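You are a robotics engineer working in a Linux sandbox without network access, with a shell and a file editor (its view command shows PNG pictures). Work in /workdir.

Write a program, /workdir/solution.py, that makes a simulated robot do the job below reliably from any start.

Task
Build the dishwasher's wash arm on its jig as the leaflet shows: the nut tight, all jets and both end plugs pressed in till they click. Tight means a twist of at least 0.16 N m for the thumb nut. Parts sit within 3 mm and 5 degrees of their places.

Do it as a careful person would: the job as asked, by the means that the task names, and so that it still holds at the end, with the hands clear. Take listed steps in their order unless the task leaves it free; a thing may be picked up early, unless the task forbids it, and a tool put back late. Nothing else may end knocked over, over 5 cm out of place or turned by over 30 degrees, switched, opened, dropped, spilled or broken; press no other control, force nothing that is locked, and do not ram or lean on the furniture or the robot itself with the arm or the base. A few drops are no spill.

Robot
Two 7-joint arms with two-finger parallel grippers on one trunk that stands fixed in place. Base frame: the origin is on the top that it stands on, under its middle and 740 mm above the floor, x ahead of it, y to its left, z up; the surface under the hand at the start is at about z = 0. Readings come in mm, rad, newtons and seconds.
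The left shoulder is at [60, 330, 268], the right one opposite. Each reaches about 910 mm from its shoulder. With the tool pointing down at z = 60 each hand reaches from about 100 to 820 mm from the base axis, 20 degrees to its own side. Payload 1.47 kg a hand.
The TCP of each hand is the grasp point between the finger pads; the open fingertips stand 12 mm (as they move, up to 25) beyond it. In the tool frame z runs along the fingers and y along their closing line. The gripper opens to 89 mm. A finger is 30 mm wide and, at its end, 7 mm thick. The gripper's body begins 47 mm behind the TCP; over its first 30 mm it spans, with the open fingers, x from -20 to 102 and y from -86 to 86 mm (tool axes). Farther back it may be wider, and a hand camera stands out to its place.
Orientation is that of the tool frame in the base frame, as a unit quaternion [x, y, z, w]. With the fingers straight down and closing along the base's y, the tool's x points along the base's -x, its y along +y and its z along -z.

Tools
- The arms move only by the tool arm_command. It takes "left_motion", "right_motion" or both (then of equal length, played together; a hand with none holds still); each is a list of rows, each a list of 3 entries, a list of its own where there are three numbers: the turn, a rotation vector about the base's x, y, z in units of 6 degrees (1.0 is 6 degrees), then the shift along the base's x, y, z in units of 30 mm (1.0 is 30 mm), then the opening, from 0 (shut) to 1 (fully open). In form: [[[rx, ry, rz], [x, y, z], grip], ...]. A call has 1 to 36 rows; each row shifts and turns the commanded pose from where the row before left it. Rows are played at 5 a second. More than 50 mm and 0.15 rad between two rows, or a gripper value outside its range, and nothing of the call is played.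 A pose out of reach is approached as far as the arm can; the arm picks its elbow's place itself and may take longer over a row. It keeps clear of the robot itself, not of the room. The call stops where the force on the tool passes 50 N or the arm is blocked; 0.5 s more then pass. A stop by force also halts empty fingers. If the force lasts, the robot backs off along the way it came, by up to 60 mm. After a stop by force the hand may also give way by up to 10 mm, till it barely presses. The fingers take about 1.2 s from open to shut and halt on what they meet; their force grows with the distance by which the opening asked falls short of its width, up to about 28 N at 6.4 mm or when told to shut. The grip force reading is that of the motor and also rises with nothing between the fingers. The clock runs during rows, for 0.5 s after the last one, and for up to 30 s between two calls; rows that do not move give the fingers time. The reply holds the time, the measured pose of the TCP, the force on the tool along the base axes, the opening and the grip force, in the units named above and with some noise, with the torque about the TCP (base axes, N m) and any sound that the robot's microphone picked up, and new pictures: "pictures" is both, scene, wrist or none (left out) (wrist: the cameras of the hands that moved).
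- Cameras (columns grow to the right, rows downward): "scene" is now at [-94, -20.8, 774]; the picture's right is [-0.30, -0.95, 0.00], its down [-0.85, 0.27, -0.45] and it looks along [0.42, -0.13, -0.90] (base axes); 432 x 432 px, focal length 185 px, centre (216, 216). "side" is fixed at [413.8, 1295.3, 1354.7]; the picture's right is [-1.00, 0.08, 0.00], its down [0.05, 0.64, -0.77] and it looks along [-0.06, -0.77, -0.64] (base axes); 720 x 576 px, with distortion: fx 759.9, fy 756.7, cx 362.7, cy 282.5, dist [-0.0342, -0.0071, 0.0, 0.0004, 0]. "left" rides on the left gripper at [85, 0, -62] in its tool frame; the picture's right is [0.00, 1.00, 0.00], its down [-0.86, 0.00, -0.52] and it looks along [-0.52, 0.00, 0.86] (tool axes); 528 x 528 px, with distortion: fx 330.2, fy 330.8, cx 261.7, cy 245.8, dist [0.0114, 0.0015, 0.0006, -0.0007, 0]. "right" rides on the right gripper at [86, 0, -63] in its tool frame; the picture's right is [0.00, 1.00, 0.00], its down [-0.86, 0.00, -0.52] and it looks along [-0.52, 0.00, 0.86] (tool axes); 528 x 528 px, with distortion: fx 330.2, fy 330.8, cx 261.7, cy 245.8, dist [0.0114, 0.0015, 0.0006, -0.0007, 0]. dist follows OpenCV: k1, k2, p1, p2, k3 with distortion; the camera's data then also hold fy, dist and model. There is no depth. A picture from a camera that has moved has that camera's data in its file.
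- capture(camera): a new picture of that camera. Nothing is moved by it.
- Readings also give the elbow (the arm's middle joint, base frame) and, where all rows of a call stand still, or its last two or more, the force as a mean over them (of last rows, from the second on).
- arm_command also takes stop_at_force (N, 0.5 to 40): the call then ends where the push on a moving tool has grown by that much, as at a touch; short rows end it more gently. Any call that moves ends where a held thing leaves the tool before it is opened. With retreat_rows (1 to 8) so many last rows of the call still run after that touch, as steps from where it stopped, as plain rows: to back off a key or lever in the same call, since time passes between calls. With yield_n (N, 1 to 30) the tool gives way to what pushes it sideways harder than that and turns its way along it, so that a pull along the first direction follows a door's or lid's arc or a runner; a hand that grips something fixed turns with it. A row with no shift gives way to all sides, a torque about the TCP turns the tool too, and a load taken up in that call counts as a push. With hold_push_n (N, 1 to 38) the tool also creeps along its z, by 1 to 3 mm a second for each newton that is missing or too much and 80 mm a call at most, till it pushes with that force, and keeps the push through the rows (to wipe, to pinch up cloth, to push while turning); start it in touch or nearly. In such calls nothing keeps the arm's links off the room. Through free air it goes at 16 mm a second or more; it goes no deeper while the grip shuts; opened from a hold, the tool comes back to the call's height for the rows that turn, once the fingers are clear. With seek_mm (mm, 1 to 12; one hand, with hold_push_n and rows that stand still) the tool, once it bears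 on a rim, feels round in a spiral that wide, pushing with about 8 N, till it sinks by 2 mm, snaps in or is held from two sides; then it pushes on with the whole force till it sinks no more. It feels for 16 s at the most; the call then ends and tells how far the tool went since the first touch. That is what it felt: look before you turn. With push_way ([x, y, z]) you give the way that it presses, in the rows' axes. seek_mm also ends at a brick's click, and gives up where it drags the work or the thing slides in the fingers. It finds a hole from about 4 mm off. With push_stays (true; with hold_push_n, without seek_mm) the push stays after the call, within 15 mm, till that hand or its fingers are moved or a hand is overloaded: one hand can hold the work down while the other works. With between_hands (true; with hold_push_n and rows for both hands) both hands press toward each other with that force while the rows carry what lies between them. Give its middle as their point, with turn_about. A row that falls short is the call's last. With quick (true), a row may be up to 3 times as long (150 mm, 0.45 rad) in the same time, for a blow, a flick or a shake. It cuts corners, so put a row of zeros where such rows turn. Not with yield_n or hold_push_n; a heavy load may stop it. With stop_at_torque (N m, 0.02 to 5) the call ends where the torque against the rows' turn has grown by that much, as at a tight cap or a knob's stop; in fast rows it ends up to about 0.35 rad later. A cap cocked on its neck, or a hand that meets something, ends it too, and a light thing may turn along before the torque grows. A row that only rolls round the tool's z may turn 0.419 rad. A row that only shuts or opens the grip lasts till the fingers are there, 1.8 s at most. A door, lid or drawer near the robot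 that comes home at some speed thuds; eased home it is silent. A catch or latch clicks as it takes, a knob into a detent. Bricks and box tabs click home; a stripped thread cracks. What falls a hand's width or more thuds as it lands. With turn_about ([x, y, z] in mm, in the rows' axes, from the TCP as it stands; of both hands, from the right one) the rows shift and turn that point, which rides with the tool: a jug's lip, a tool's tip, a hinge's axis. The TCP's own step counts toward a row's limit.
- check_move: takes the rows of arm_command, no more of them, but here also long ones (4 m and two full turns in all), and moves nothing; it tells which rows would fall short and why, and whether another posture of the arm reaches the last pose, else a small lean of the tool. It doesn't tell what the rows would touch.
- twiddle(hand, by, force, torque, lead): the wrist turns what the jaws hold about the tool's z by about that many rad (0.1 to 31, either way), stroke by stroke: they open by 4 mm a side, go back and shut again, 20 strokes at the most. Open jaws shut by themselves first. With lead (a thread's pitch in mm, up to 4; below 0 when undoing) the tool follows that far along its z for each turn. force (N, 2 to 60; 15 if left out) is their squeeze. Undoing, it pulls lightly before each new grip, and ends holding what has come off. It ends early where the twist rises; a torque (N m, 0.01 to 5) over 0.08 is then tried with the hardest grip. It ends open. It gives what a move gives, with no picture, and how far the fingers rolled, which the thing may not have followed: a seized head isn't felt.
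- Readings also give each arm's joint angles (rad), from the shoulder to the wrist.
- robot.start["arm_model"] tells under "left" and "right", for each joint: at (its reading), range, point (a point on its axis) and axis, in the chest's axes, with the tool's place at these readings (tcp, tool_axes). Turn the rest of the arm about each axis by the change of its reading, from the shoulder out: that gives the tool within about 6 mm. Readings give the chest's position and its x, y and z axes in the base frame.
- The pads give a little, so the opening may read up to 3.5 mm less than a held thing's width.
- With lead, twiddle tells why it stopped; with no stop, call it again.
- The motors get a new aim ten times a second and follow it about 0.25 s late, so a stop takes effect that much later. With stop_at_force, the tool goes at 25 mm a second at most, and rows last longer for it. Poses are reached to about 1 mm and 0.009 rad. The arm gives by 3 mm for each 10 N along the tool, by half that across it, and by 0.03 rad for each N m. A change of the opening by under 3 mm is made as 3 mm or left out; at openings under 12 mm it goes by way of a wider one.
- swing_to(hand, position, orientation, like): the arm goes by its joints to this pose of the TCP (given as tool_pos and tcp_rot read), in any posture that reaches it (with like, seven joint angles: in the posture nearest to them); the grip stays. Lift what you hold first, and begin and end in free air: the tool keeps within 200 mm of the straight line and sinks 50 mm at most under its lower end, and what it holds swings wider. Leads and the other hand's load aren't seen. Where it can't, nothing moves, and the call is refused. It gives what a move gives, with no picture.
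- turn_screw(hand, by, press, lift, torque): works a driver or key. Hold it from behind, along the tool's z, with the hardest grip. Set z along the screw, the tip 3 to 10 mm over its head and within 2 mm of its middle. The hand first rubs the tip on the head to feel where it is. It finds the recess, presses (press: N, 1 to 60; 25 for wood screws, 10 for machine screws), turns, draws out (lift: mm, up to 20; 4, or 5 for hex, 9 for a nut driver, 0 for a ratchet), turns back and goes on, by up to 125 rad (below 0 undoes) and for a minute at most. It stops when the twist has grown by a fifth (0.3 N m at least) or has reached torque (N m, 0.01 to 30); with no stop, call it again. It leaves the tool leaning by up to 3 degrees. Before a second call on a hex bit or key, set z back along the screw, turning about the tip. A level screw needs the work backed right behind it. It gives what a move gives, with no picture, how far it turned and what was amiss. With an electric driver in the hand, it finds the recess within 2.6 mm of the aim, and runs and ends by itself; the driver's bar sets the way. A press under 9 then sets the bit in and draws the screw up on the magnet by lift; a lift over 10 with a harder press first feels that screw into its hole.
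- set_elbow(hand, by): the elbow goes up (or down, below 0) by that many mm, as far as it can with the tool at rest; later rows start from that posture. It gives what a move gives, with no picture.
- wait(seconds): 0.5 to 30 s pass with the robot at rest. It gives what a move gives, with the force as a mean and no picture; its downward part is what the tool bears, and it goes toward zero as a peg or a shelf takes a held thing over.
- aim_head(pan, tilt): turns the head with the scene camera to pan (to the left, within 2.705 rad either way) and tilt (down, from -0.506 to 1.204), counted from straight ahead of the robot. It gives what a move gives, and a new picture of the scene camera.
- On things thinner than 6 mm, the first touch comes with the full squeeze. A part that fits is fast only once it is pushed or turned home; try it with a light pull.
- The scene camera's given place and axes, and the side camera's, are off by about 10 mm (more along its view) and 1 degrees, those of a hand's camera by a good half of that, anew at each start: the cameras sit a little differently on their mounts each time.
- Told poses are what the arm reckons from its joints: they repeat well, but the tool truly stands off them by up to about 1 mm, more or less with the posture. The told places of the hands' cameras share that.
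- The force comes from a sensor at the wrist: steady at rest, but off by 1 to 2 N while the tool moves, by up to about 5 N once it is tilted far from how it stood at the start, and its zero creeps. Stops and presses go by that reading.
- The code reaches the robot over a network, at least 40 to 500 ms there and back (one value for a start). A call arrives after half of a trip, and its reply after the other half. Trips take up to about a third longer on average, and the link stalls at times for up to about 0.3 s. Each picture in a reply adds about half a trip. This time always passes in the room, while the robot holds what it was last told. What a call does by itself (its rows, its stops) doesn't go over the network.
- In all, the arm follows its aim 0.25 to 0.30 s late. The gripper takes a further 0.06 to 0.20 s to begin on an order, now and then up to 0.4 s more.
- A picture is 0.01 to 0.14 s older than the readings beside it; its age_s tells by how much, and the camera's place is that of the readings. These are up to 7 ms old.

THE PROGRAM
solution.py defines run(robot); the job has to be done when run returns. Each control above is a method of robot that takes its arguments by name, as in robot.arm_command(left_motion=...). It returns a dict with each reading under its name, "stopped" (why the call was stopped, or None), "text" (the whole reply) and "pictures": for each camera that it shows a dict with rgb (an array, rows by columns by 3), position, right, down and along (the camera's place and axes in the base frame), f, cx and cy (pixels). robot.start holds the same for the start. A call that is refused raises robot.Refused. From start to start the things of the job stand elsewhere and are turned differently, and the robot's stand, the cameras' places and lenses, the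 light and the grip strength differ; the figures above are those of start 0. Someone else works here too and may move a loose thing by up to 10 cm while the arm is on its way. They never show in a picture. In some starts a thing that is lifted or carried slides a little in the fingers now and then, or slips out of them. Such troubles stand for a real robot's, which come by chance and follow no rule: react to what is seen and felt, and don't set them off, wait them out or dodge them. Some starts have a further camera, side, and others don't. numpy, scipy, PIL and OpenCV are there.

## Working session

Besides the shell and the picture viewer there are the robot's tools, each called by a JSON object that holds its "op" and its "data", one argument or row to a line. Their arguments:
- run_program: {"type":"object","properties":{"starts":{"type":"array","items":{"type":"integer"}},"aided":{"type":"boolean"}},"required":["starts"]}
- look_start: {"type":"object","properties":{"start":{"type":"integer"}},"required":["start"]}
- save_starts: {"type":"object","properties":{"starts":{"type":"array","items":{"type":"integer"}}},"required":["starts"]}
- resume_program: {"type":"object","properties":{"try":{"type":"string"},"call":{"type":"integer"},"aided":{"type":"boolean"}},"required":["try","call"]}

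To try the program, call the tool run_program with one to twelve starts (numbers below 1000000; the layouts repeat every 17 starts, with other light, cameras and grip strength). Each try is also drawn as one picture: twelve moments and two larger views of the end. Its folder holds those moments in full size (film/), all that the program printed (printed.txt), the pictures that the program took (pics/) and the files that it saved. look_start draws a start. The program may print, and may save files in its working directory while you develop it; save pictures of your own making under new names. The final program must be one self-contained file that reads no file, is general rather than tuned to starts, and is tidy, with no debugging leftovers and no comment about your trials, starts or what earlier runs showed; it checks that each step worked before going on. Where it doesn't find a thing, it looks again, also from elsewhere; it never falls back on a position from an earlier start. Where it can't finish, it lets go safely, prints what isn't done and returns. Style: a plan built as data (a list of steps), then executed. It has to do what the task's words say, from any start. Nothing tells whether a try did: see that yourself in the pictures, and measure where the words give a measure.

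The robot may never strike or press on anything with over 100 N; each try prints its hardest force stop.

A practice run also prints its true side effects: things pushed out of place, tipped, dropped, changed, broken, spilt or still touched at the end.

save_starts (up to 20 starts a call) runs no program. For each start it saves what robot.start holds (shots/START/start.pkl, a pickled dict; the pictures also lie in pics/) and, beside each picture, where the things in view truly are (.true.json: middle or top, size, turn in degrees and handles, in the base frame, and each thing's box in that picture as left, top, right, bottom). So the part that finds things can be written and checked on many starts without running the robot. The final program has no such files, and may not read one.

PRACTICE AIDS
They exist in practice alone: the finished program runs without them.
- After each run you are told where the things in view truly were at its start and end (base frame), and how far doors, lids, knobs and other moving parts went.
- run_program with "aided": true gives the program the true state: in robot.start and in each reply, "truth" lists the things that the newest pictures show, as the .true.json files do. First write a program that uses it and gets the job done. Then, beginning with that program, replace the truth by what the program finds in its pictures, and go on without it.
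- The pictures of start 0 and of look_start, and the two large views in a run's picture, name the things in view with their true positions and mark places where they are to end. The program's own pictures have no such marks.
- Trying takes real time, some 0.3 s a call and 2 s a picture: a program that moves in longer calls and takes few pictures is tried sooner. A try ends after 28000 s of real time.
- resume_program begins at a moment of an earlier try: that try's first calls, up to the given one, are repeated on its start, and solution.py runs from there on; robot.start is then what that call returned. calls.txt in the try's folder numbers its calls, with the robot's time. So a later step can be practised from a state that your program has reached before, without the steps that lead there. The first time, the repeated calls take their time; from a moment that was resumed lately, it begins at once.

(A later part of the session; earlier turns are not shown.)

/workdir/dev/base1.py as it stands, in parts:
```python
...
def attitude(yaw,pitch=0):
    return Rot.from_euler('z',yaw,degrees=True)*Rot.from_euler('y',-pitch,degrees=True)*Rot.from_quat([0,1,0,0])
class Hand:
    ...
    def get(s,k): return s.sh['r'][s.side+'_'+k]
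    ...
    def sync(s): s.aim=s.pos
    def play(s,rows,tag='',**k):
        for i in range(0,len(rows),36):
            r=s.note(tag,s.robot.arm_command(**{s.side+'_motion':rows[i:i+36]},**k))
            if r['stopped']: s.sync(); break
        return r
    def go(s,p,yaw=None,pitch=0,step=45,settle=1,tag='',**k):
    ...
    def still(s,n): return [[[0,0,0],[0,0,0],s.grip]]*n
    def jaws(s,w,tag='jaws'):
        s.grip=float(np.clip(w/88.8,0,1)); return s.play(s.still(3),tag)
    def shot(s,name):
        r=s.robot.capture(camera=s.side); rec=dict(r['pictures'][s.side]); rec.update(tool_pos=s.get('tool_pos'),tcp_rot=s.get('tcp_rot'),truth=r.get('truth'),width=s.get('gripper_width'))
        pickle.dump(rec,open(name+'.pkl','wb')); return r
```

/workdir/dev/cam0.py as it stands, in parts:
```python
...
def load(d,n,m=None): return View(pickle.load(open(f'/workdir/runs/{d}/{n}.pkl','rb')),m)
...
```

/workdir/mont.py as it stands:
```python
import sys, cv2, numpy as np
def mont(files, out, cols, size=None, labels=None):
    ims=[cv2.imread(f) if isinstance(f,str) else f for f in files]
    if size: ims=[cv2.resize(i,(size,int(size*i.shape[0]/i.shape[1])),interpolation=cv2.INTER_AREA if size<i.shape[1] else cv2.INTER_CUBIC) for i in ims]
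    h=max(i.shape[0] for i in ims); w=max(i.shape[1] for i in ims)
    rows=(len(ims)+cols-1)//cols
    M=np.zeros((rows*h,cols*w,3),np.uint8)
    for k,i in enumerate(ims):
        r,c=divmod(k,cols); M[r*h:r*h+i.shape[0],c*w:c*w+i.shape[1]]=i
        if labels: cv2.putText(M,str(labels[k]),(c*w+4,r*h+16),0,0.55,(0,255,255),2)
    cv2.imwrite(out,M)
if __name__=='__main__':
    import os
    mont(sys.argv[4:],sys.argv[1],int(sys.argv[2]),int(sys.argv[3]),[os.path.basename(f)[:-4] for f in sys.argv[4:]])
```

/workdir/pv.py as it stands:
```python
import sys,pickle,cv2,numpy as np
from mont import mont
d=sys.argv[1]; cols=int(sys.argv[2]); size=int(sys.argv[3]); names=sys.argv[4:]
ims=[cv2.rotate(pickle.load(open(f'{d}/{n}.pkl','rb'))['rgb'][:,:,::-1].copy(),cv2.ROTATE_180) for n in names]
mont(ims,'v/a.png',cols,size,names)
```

View /workdir/v/a.png

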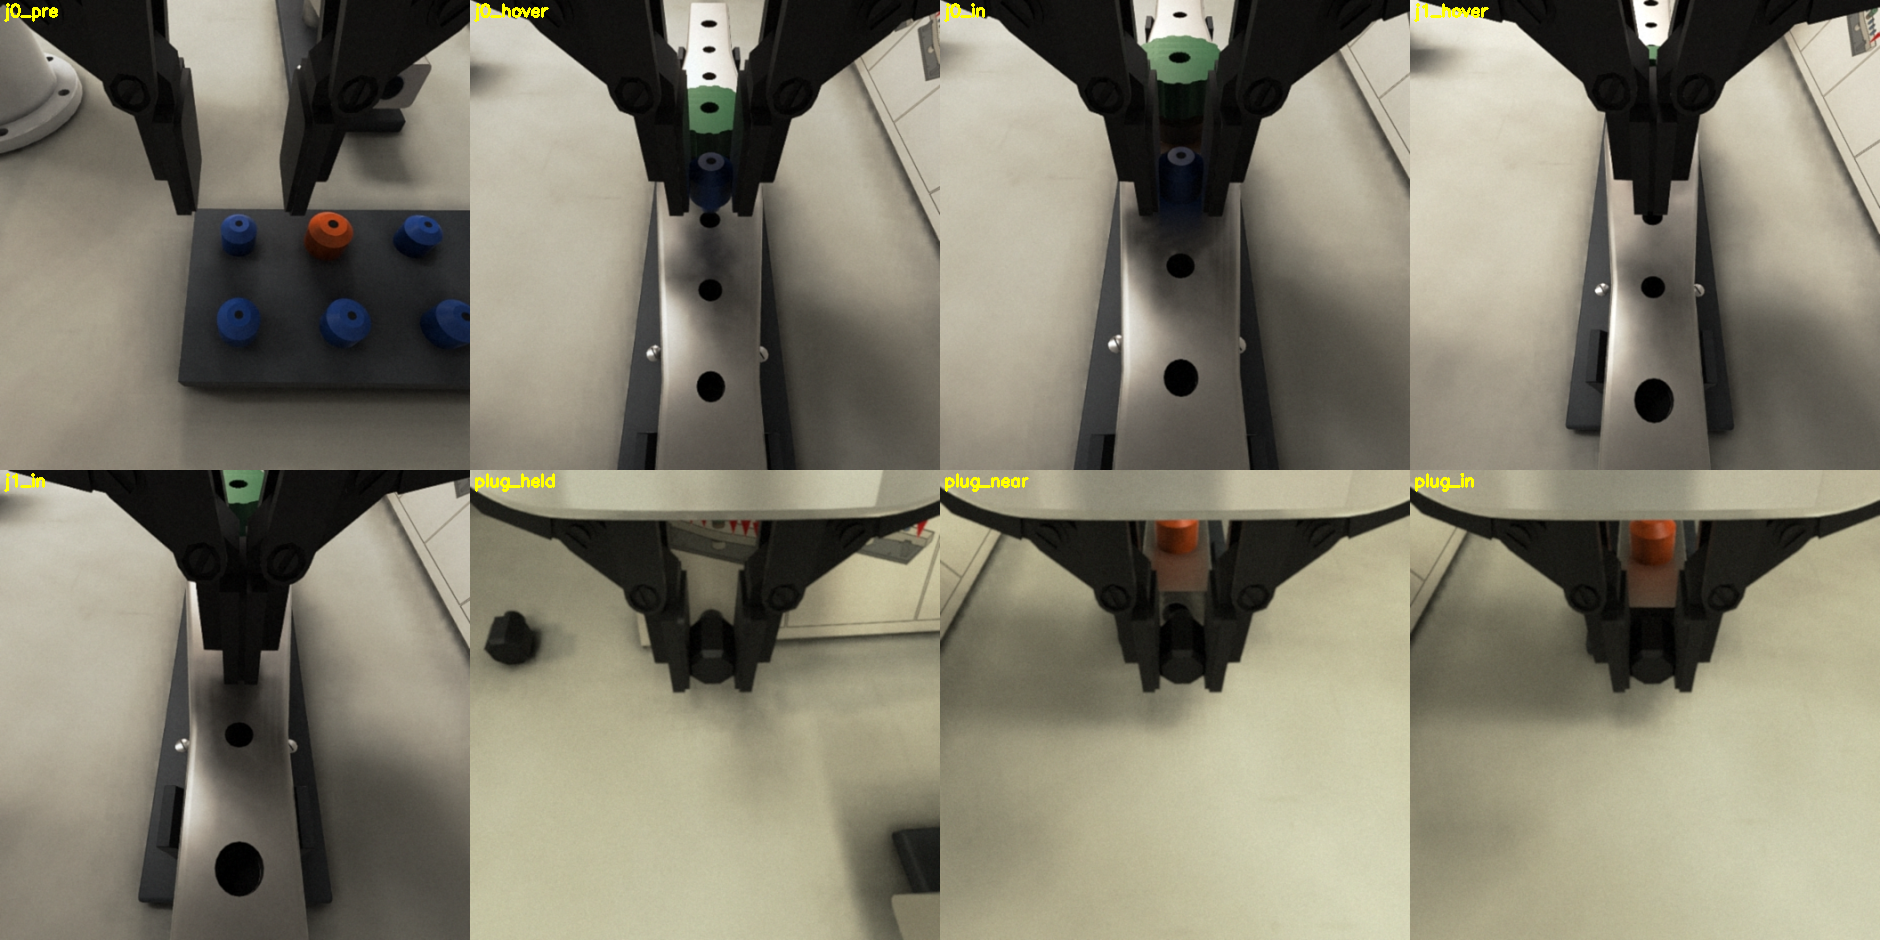

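```bash
cd /workdir; awk '$1>=290 && $1<=301' runs/006_start0/printed.txt | cut -c1-420;  awk '$1>=265 && $1<=272' runs/006_start0/printed.txt | cut -c1-420; python3 - <<'E'
import pickle
for n in ['j1_pre','j1_hover','j2_pre','j2_hover','j4_in','plug_done','nut_done']:
    t=pickle.load(open(f'runs/006_start0/{n}.pkl','rb'))['truth']
    print(n,[(a['name'],a['centre'],a['yaw'],a['tilt']) for a in t if a['name'] in('blue jet','thumb nut','end plug') and a['centre'][1]>-460])
E
python3 pv.py runs/006_start0 4 470 j1_pre j2_pre j2_hover plug_done
```

```text
292.1 r down aim[ 337. -468.   43.] err[-0.3 -0.4 -2.2] F[0.3, -0.3, 1.0] T[0.01, 0.04, 0.02] w31.9 g0.1 stopped in row 5 (right hand): the force on the tool changed by as much as was asked; the commanded pose now lies on the row's line, as far along as the tool got
293.9 r jaws aim[ 336.7 -468.4   40.8] err[0.  0.  0.4] F[-0.1, -0.2, 1.8] T[0.02, 0.05, 0.01] w17.2 g27.7
295.3 r  aim[ 337. -468.   63.] err[-0.2 -0.5  0.5] F[0.1, 0.1, 0.1] T[-0.02, 0.02, 0.0] w17.2 g27.9
296.6 r  aim[ 337. -468.  140.] err[-0.4  0.3 -0.2] F[0.0, 0.1, 0.0] T[-0.01, 0.0, 0.0] w17.2 g27.9
297.8 r  aim[ 329.9 -277.1  140. ] err[  3.6 -95.8   0.1] F[0.1, 0.0, -0.2] T[0.02, 0.01, 0.0] w0.0 g22.5 stopped in row 3 (right hand): the held thing left the tool; the commanded pose is now the measured one
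299.4 r  aim[ 329.9 -277.1  108. ] err[-0.8 -0.7  0. ] F[0.1, -0.1, 0.0] T[0.02, 0.01, 0.01] w0.0 g22.2
300.5 r fine aim[ 329.9 -277.1  108. ] err[ 0.7  0.6 -5.1] F[0.0, 0.0, 0.1] T[0.0, 0.0, 0.0] w0.0 g21.9
265.3 r jaws aim[ 249. -468.   43.] err[ 0.4 -0.1  0.6] F[0.2, 0.1, 0.4] T[-0.01, 0.03, 0.01] w17.2 g27.9
266.5 r  aim[ 249. -468.   63.] err[-0.2  0.   0.8] F[0.1, -0.1, -0.1] T[0.01, 0.02, 0.0] w17.2 g27.7
267.8 r  aim[ 249. -468.  140.] err[0.1 0.3 0.4] F[0.2, 0.0, 0.0] T[0.0, 0.03, 0.0] w17.2 g27.9
269.8 r  aim[ 329.9 -242.1  140. ] err[1.  1.  0.6] F[0.0, 0.0, 0.0] T[0.01, 0.01, 0.01] w17.2 g27.9
271.0 r  aim[ 329.9 -242.1  108. ] err[0.5 0.4 0.7] F[0.1, -0.1, 0.2] T[0.02, 0.02, 0.01] w17.2 g27.7
j1_pre [('blue jet', [330.0, -242.0, 66.0], -90.0, 0), ('end plug', [447.0, 33.0, 10.0], -94.0, 90), ('end plug', [495.0, 150.0, 10.0], -85.0, 90), ('thumb nut', [330.0, -200.0, 82.0], 128.0, 0)]
j1_hover [('blue jet', [330.0, -242.0, 66.0], -90.0, 0), ('blue jet', [326.0, -368.0, 11.0], 57.0, 112), ('end plug', [447.0, 33.0, 10.0], -94.0, 90), ('end plug', [495.0, 150.0, 10.0], -85.0, 90), ('thumb nut', [330.0, -200.0, 82.0], 128.0, 0)]
j2_pre [('blue jet', [331.0, -242.0, 66.0], -90.0, 0), ('blue jet', [326.0, -368.0, 11.0], 57.0, 112), ('end plug', [447.0, 33.0, 10.0], -94.0, 90), ('end plug', [495.0, 150.0, 10.0], -85.0, 90), ('thumb nut', [330.0, -200.0, 82.0], 128.0, 0)]
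j2_hover [('blue jet', [331.0, -242.0, 66.0], -90.0, 0), ('blue jet', [326.0, -368.0, 11.0], 57.0, 112), ('blue jet', [332.0, -312.0, 86.0], -90.0, 0), ('end plug', [447.0, 33.0, 10.0], -94.0, 90), ('end plug', [495.0, 150.0, 10.0], -85.0, 90), ('thumb nut', [330.0, -200.0, 82.0], 128.0, 0)]
j4_in [('blue jet', [330.0, -243.0, 66.0], -90.0, 0), ('blue jet', [326.0, -368.0, 11.0], 57.0, 112), ('blue jet', [329.0, -313.0, 66.0], -90.0, 0), ('blue jet', [330.0, -159.0, 66.0], -90.0, 0), ('end plug', [447.0, 33.0, 10.0], -94.0, 90), ('end plug', [495.0, 150.0, 10.0], -85.0, 90), ('thumb nut', [330.0, -200.0, 82.0], 128.0, 0)]
plug_done [('blue jet', [330.0, -242.0, 66.0], -90.0, 0), ('blue jet', [326.0, -368.0, 11.0], 57.0, 112), ('blue jet', [330.0, -312.0, 66.0], -90.0, 0), ('blue jet', [330.0, -158.0, 66.0], -90.0, 0), ('end plug', [329.0, -1.0, 50.0], 180.0, 93), ('end plug', [495.0, 150.0, 10.0], -85.0, 90), ('thumb nut', [330.0, -200.0, 82.0], 128.0, 0)]
nut_done [('end plug', [447.0, 33.0, 10.0], -94.0, 90), ('end plug', [495.0, 150.0, 10.0], -85.0, 90), ('thumb nut', [330.0, -200.0, 82.0], 128.0, 0)]
```

View /workdir/v/a.png

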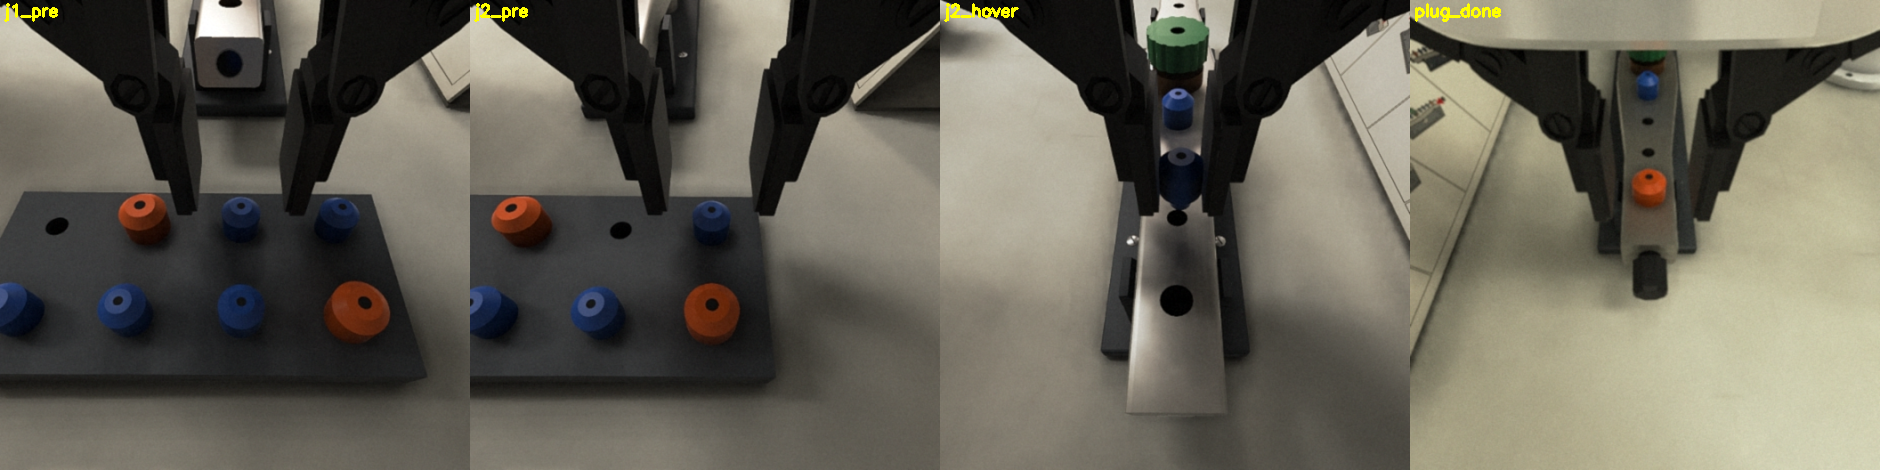

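```bash
cd /workdir
tail -14 runs/006_start0/calls.txt; cat > dev/e5.py <<'E'
def run(robot):
    sh={'r':robot.start}; L=Hand(robot,'left',sh); R=Hand(robot,'right',sh)
    L.grip=0
    L.play(L.still(5),'seek',hold_push_n=35,seek_mm=3,push_way=[0,-1,0])
    for i in range(3): L.play(L.still(8),'push',hold_push_n=36,push_way=[0,-1,0],yield_n=2)
    L.sync()
    L.go(L.aim+[0,-8,0],step=1,stop_at_force=40,tag='rows')
    L.jaws(34); L.go([*L.aim[:2],130]); L.shot('plug_done')
E
cat dev/base1.py dev/e5.py > solution.py
```

```text
161 396.0 s arm_command
162 396.0 s capture
163 397.5 s arm_command
164 397.5 s capture
165 399.0 s arm_command
166 400.6 s arm_command
167 402.3 s arm_command
168 403.9 s arm_command
169 405.5 s arm_command
170 407.2 s arm_command
171 407.2 s capture
172 409.3 s arm_command
173 410.6 s arm_command
174 410.6 s capture
```

{"op": "resume_program", "data": {
  "try": "006_start0",
  "call": 165,
  "aided": true
}}

```text
start 0: the program ran to its end; ended at 434 s after 8 calls; force stops 2, the hardest at 54 N; side effects: none; picture: runs/007_start0/film.png
truly, at the start (base frame, mm): wash arm middle [241.0, -221.0, 12.0], turned -88.0 degrees; bearing ring middle [242.0, 63.0, 5.0], turned 36.0 degrees; bearing ring middle [147.0, 42.0, 5.0], turned -150.0 degrees; blue jet middle [249.0, -468.0, 19.0], turned -90.0 degrees; blue jet middle [293.0, -512.0, 19.0], turned -90.0 degrees; blue jet middle [337.0, -468.0, 19.0], turned -90.0 degrees; blue jet middle [337.0, -512.0, 19.0], turned -90.0 degrees; blue jet middle [381.0, -468.0, 19.0], turned -90.0 degrees; blue jet middle [249.0, -512.0, 19.0], turned -90.0 degrees; orange jet middle [293.0, -468.0, 19.0], turned -90.0 degrees; orange jet middle [381.0, -512.0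, 19.0], turned -90.0 degrees; end plug middle [447.0, 33.0, 10.0], turned -94.0 degrees; end plug middle [495.0, 150.0, 10.0], turned -85.0 degrees; thumb nut middle [434.0, -157.0, 9.0], turned -172.0 degrees; wash arm leaflet middle [582.0, -138.0, 133.0], turned -90.0 degrees; pan support middle [345.0, 300.0, 31.0], turned -70.0 degrees
truly, at the end (base frame, mm): wash arm middle [330.0, -201.0, 51.0], turned -90.0 degrees; bearing ring middle [330.0, -200.0, 68.0], turned -150.0 degrees; blue jet middle [330.0, -243.0, 66.0], turned -90.0 degrees; blue jet middle [310.0, -166.0, 72.0], turned 72.0 degrees; blue jet middle [381.0, -468.0, 19.0], turned -90.0 degrees; orange jet middle [293.0, -468.0, 19.0], turned -90.0 degrees; orange jet middle [381.0, -512.0, 19.0], turned -90.0 degrees; end plug middle [329.0, -1.0, 52.0], turned -179.0 degrees; end plug middle [495.0, 150.0, 10.0], turned -85.0 degrees; thumb nut middle [330.0, -200.0, 82.0], turned 128.0 degrees; wash arm leaflet middle [582.0, -138.0, 133.0], turned -90.0 degrees; pan support middle [345.0, 300.0, 31.0], turned -70.0 degrees; small burner head middle [178.0, 390.0, 13.0], turned 75.0 degrees
421.9 l seek aim[328.2  12.6  67.5] err[ 2.4 -8.6  1.6] F[-0.3, 1.2, -0.3] T[0.0, -0.04, 0.0] w19.9 g27.8 the left tool went since the first touch: [1.9, -4.9, 1.6] stops so far: 1, the hardest at 54 N stopped in row 5 (left hand): it sank and bears again, or is held from two sides; the commanded pose is now the measured one
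424.1 l push aim[330.6   4.   69.1] err[-0.7 -0.6  0.1] F[-0.8, 36.1, 2.1] T[0.13, -0.08, -0.11] w19.9 g27.8 stops so far: 1, the hardest at 54 N
426.3 l push aim[330.6   4.   69.1] err[-1.2 -0.6  0.2] F[-0.1, 37.0, 0.1] T[0.15, -0.12, -0.1] w19.9 g28.2 stops so far: 1, the hardest at 54 N
428.5 l push aim[330.6   4.   69.1] err[-1.4 -0.4  0.2] F[-1.4, 35.7, -0.2] T[0.2, -0.1, -0.07] w20.4 g27.6 stops so far: 1, the hardest at 54 N
430.7 l rows aim[329.2  -4.4  69.3] err[ 0.4  8.1 -0.1] F[-0.7, 2.0, 0.1] T[-0.12, -0.09, -0.06] w19.9 g28.0 stops so far: 2, the hardest at 54 N stopped in row 8 (left hand): the force on the tool passed its limit at 52 N (the readings are from after the stop); the commanded pose is now the measured one
432.3 l jaws aim[329.6   3.7  69.2] err[0.1 0.2 0. ] F[-0.4, 0.7, -0.4] T[-0.02, -0.05, -0.01] w34.0 g0.4 stops so far: 2, the hardest at 54 N
433.6 l  aim[329.6   3.7 130. ] err[ 0.3 -0.4 -0.1] F[-0.5, 0.1, -0.8] T[0.01, -0.07, 0.0] w34.0 g0.0 stops so far: 2, the hardest at 54 N
```

```bash
cd /workdir
cat > dev/e6.py <<'E'
def run(robot):
    sh={'r':robot.start}; L=Hand(robot,'left',sh); R=Hand(robot,'right',sh)
    R.go([*R.aim[:2],300]) if R.aim[2]<300 else None
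    R.go([330,-500,280],90)
    L.go([*L.aim[:2],max(300,L.aim[2])])
    for i,(p,yaw,pitch) in enumerate([([410,100,300],0,-15),([220,20,300],0,-20),([250,-190,280],0,-20),([350,-200,290],0,0)]):
        L.go(p,yaw,pitch,settle=2); r=L.shot(f's{i}'); print(L.get('joint angles'))
    a=[t for t in r['truth']+robot.start['truth'] if t['name']=='wash arm'][0]['centre']
    tgt=np.array([a[0]+50,a[1]+20,24])
    for i,(d,yaw,pitch) in enumerate([(250,45,5),(260,110,-28),(240,180,-10),(250,250,0)]):
        p=tgt-attitude(yaw,pitch).apply(np.array([85,0,-62.])+np.array([-0.517,0,0.856])*d)
        L.go(p,yaw,pitch,settle=2); L.shot(f'c{i}'); print(L.get('joint angles'))
    R.go([330,-500,200],90,-15,settle=2); R.shot('tray')
E
cat dev/base1.py dev/e6.py > solution.py
```

```text
(no output)
```

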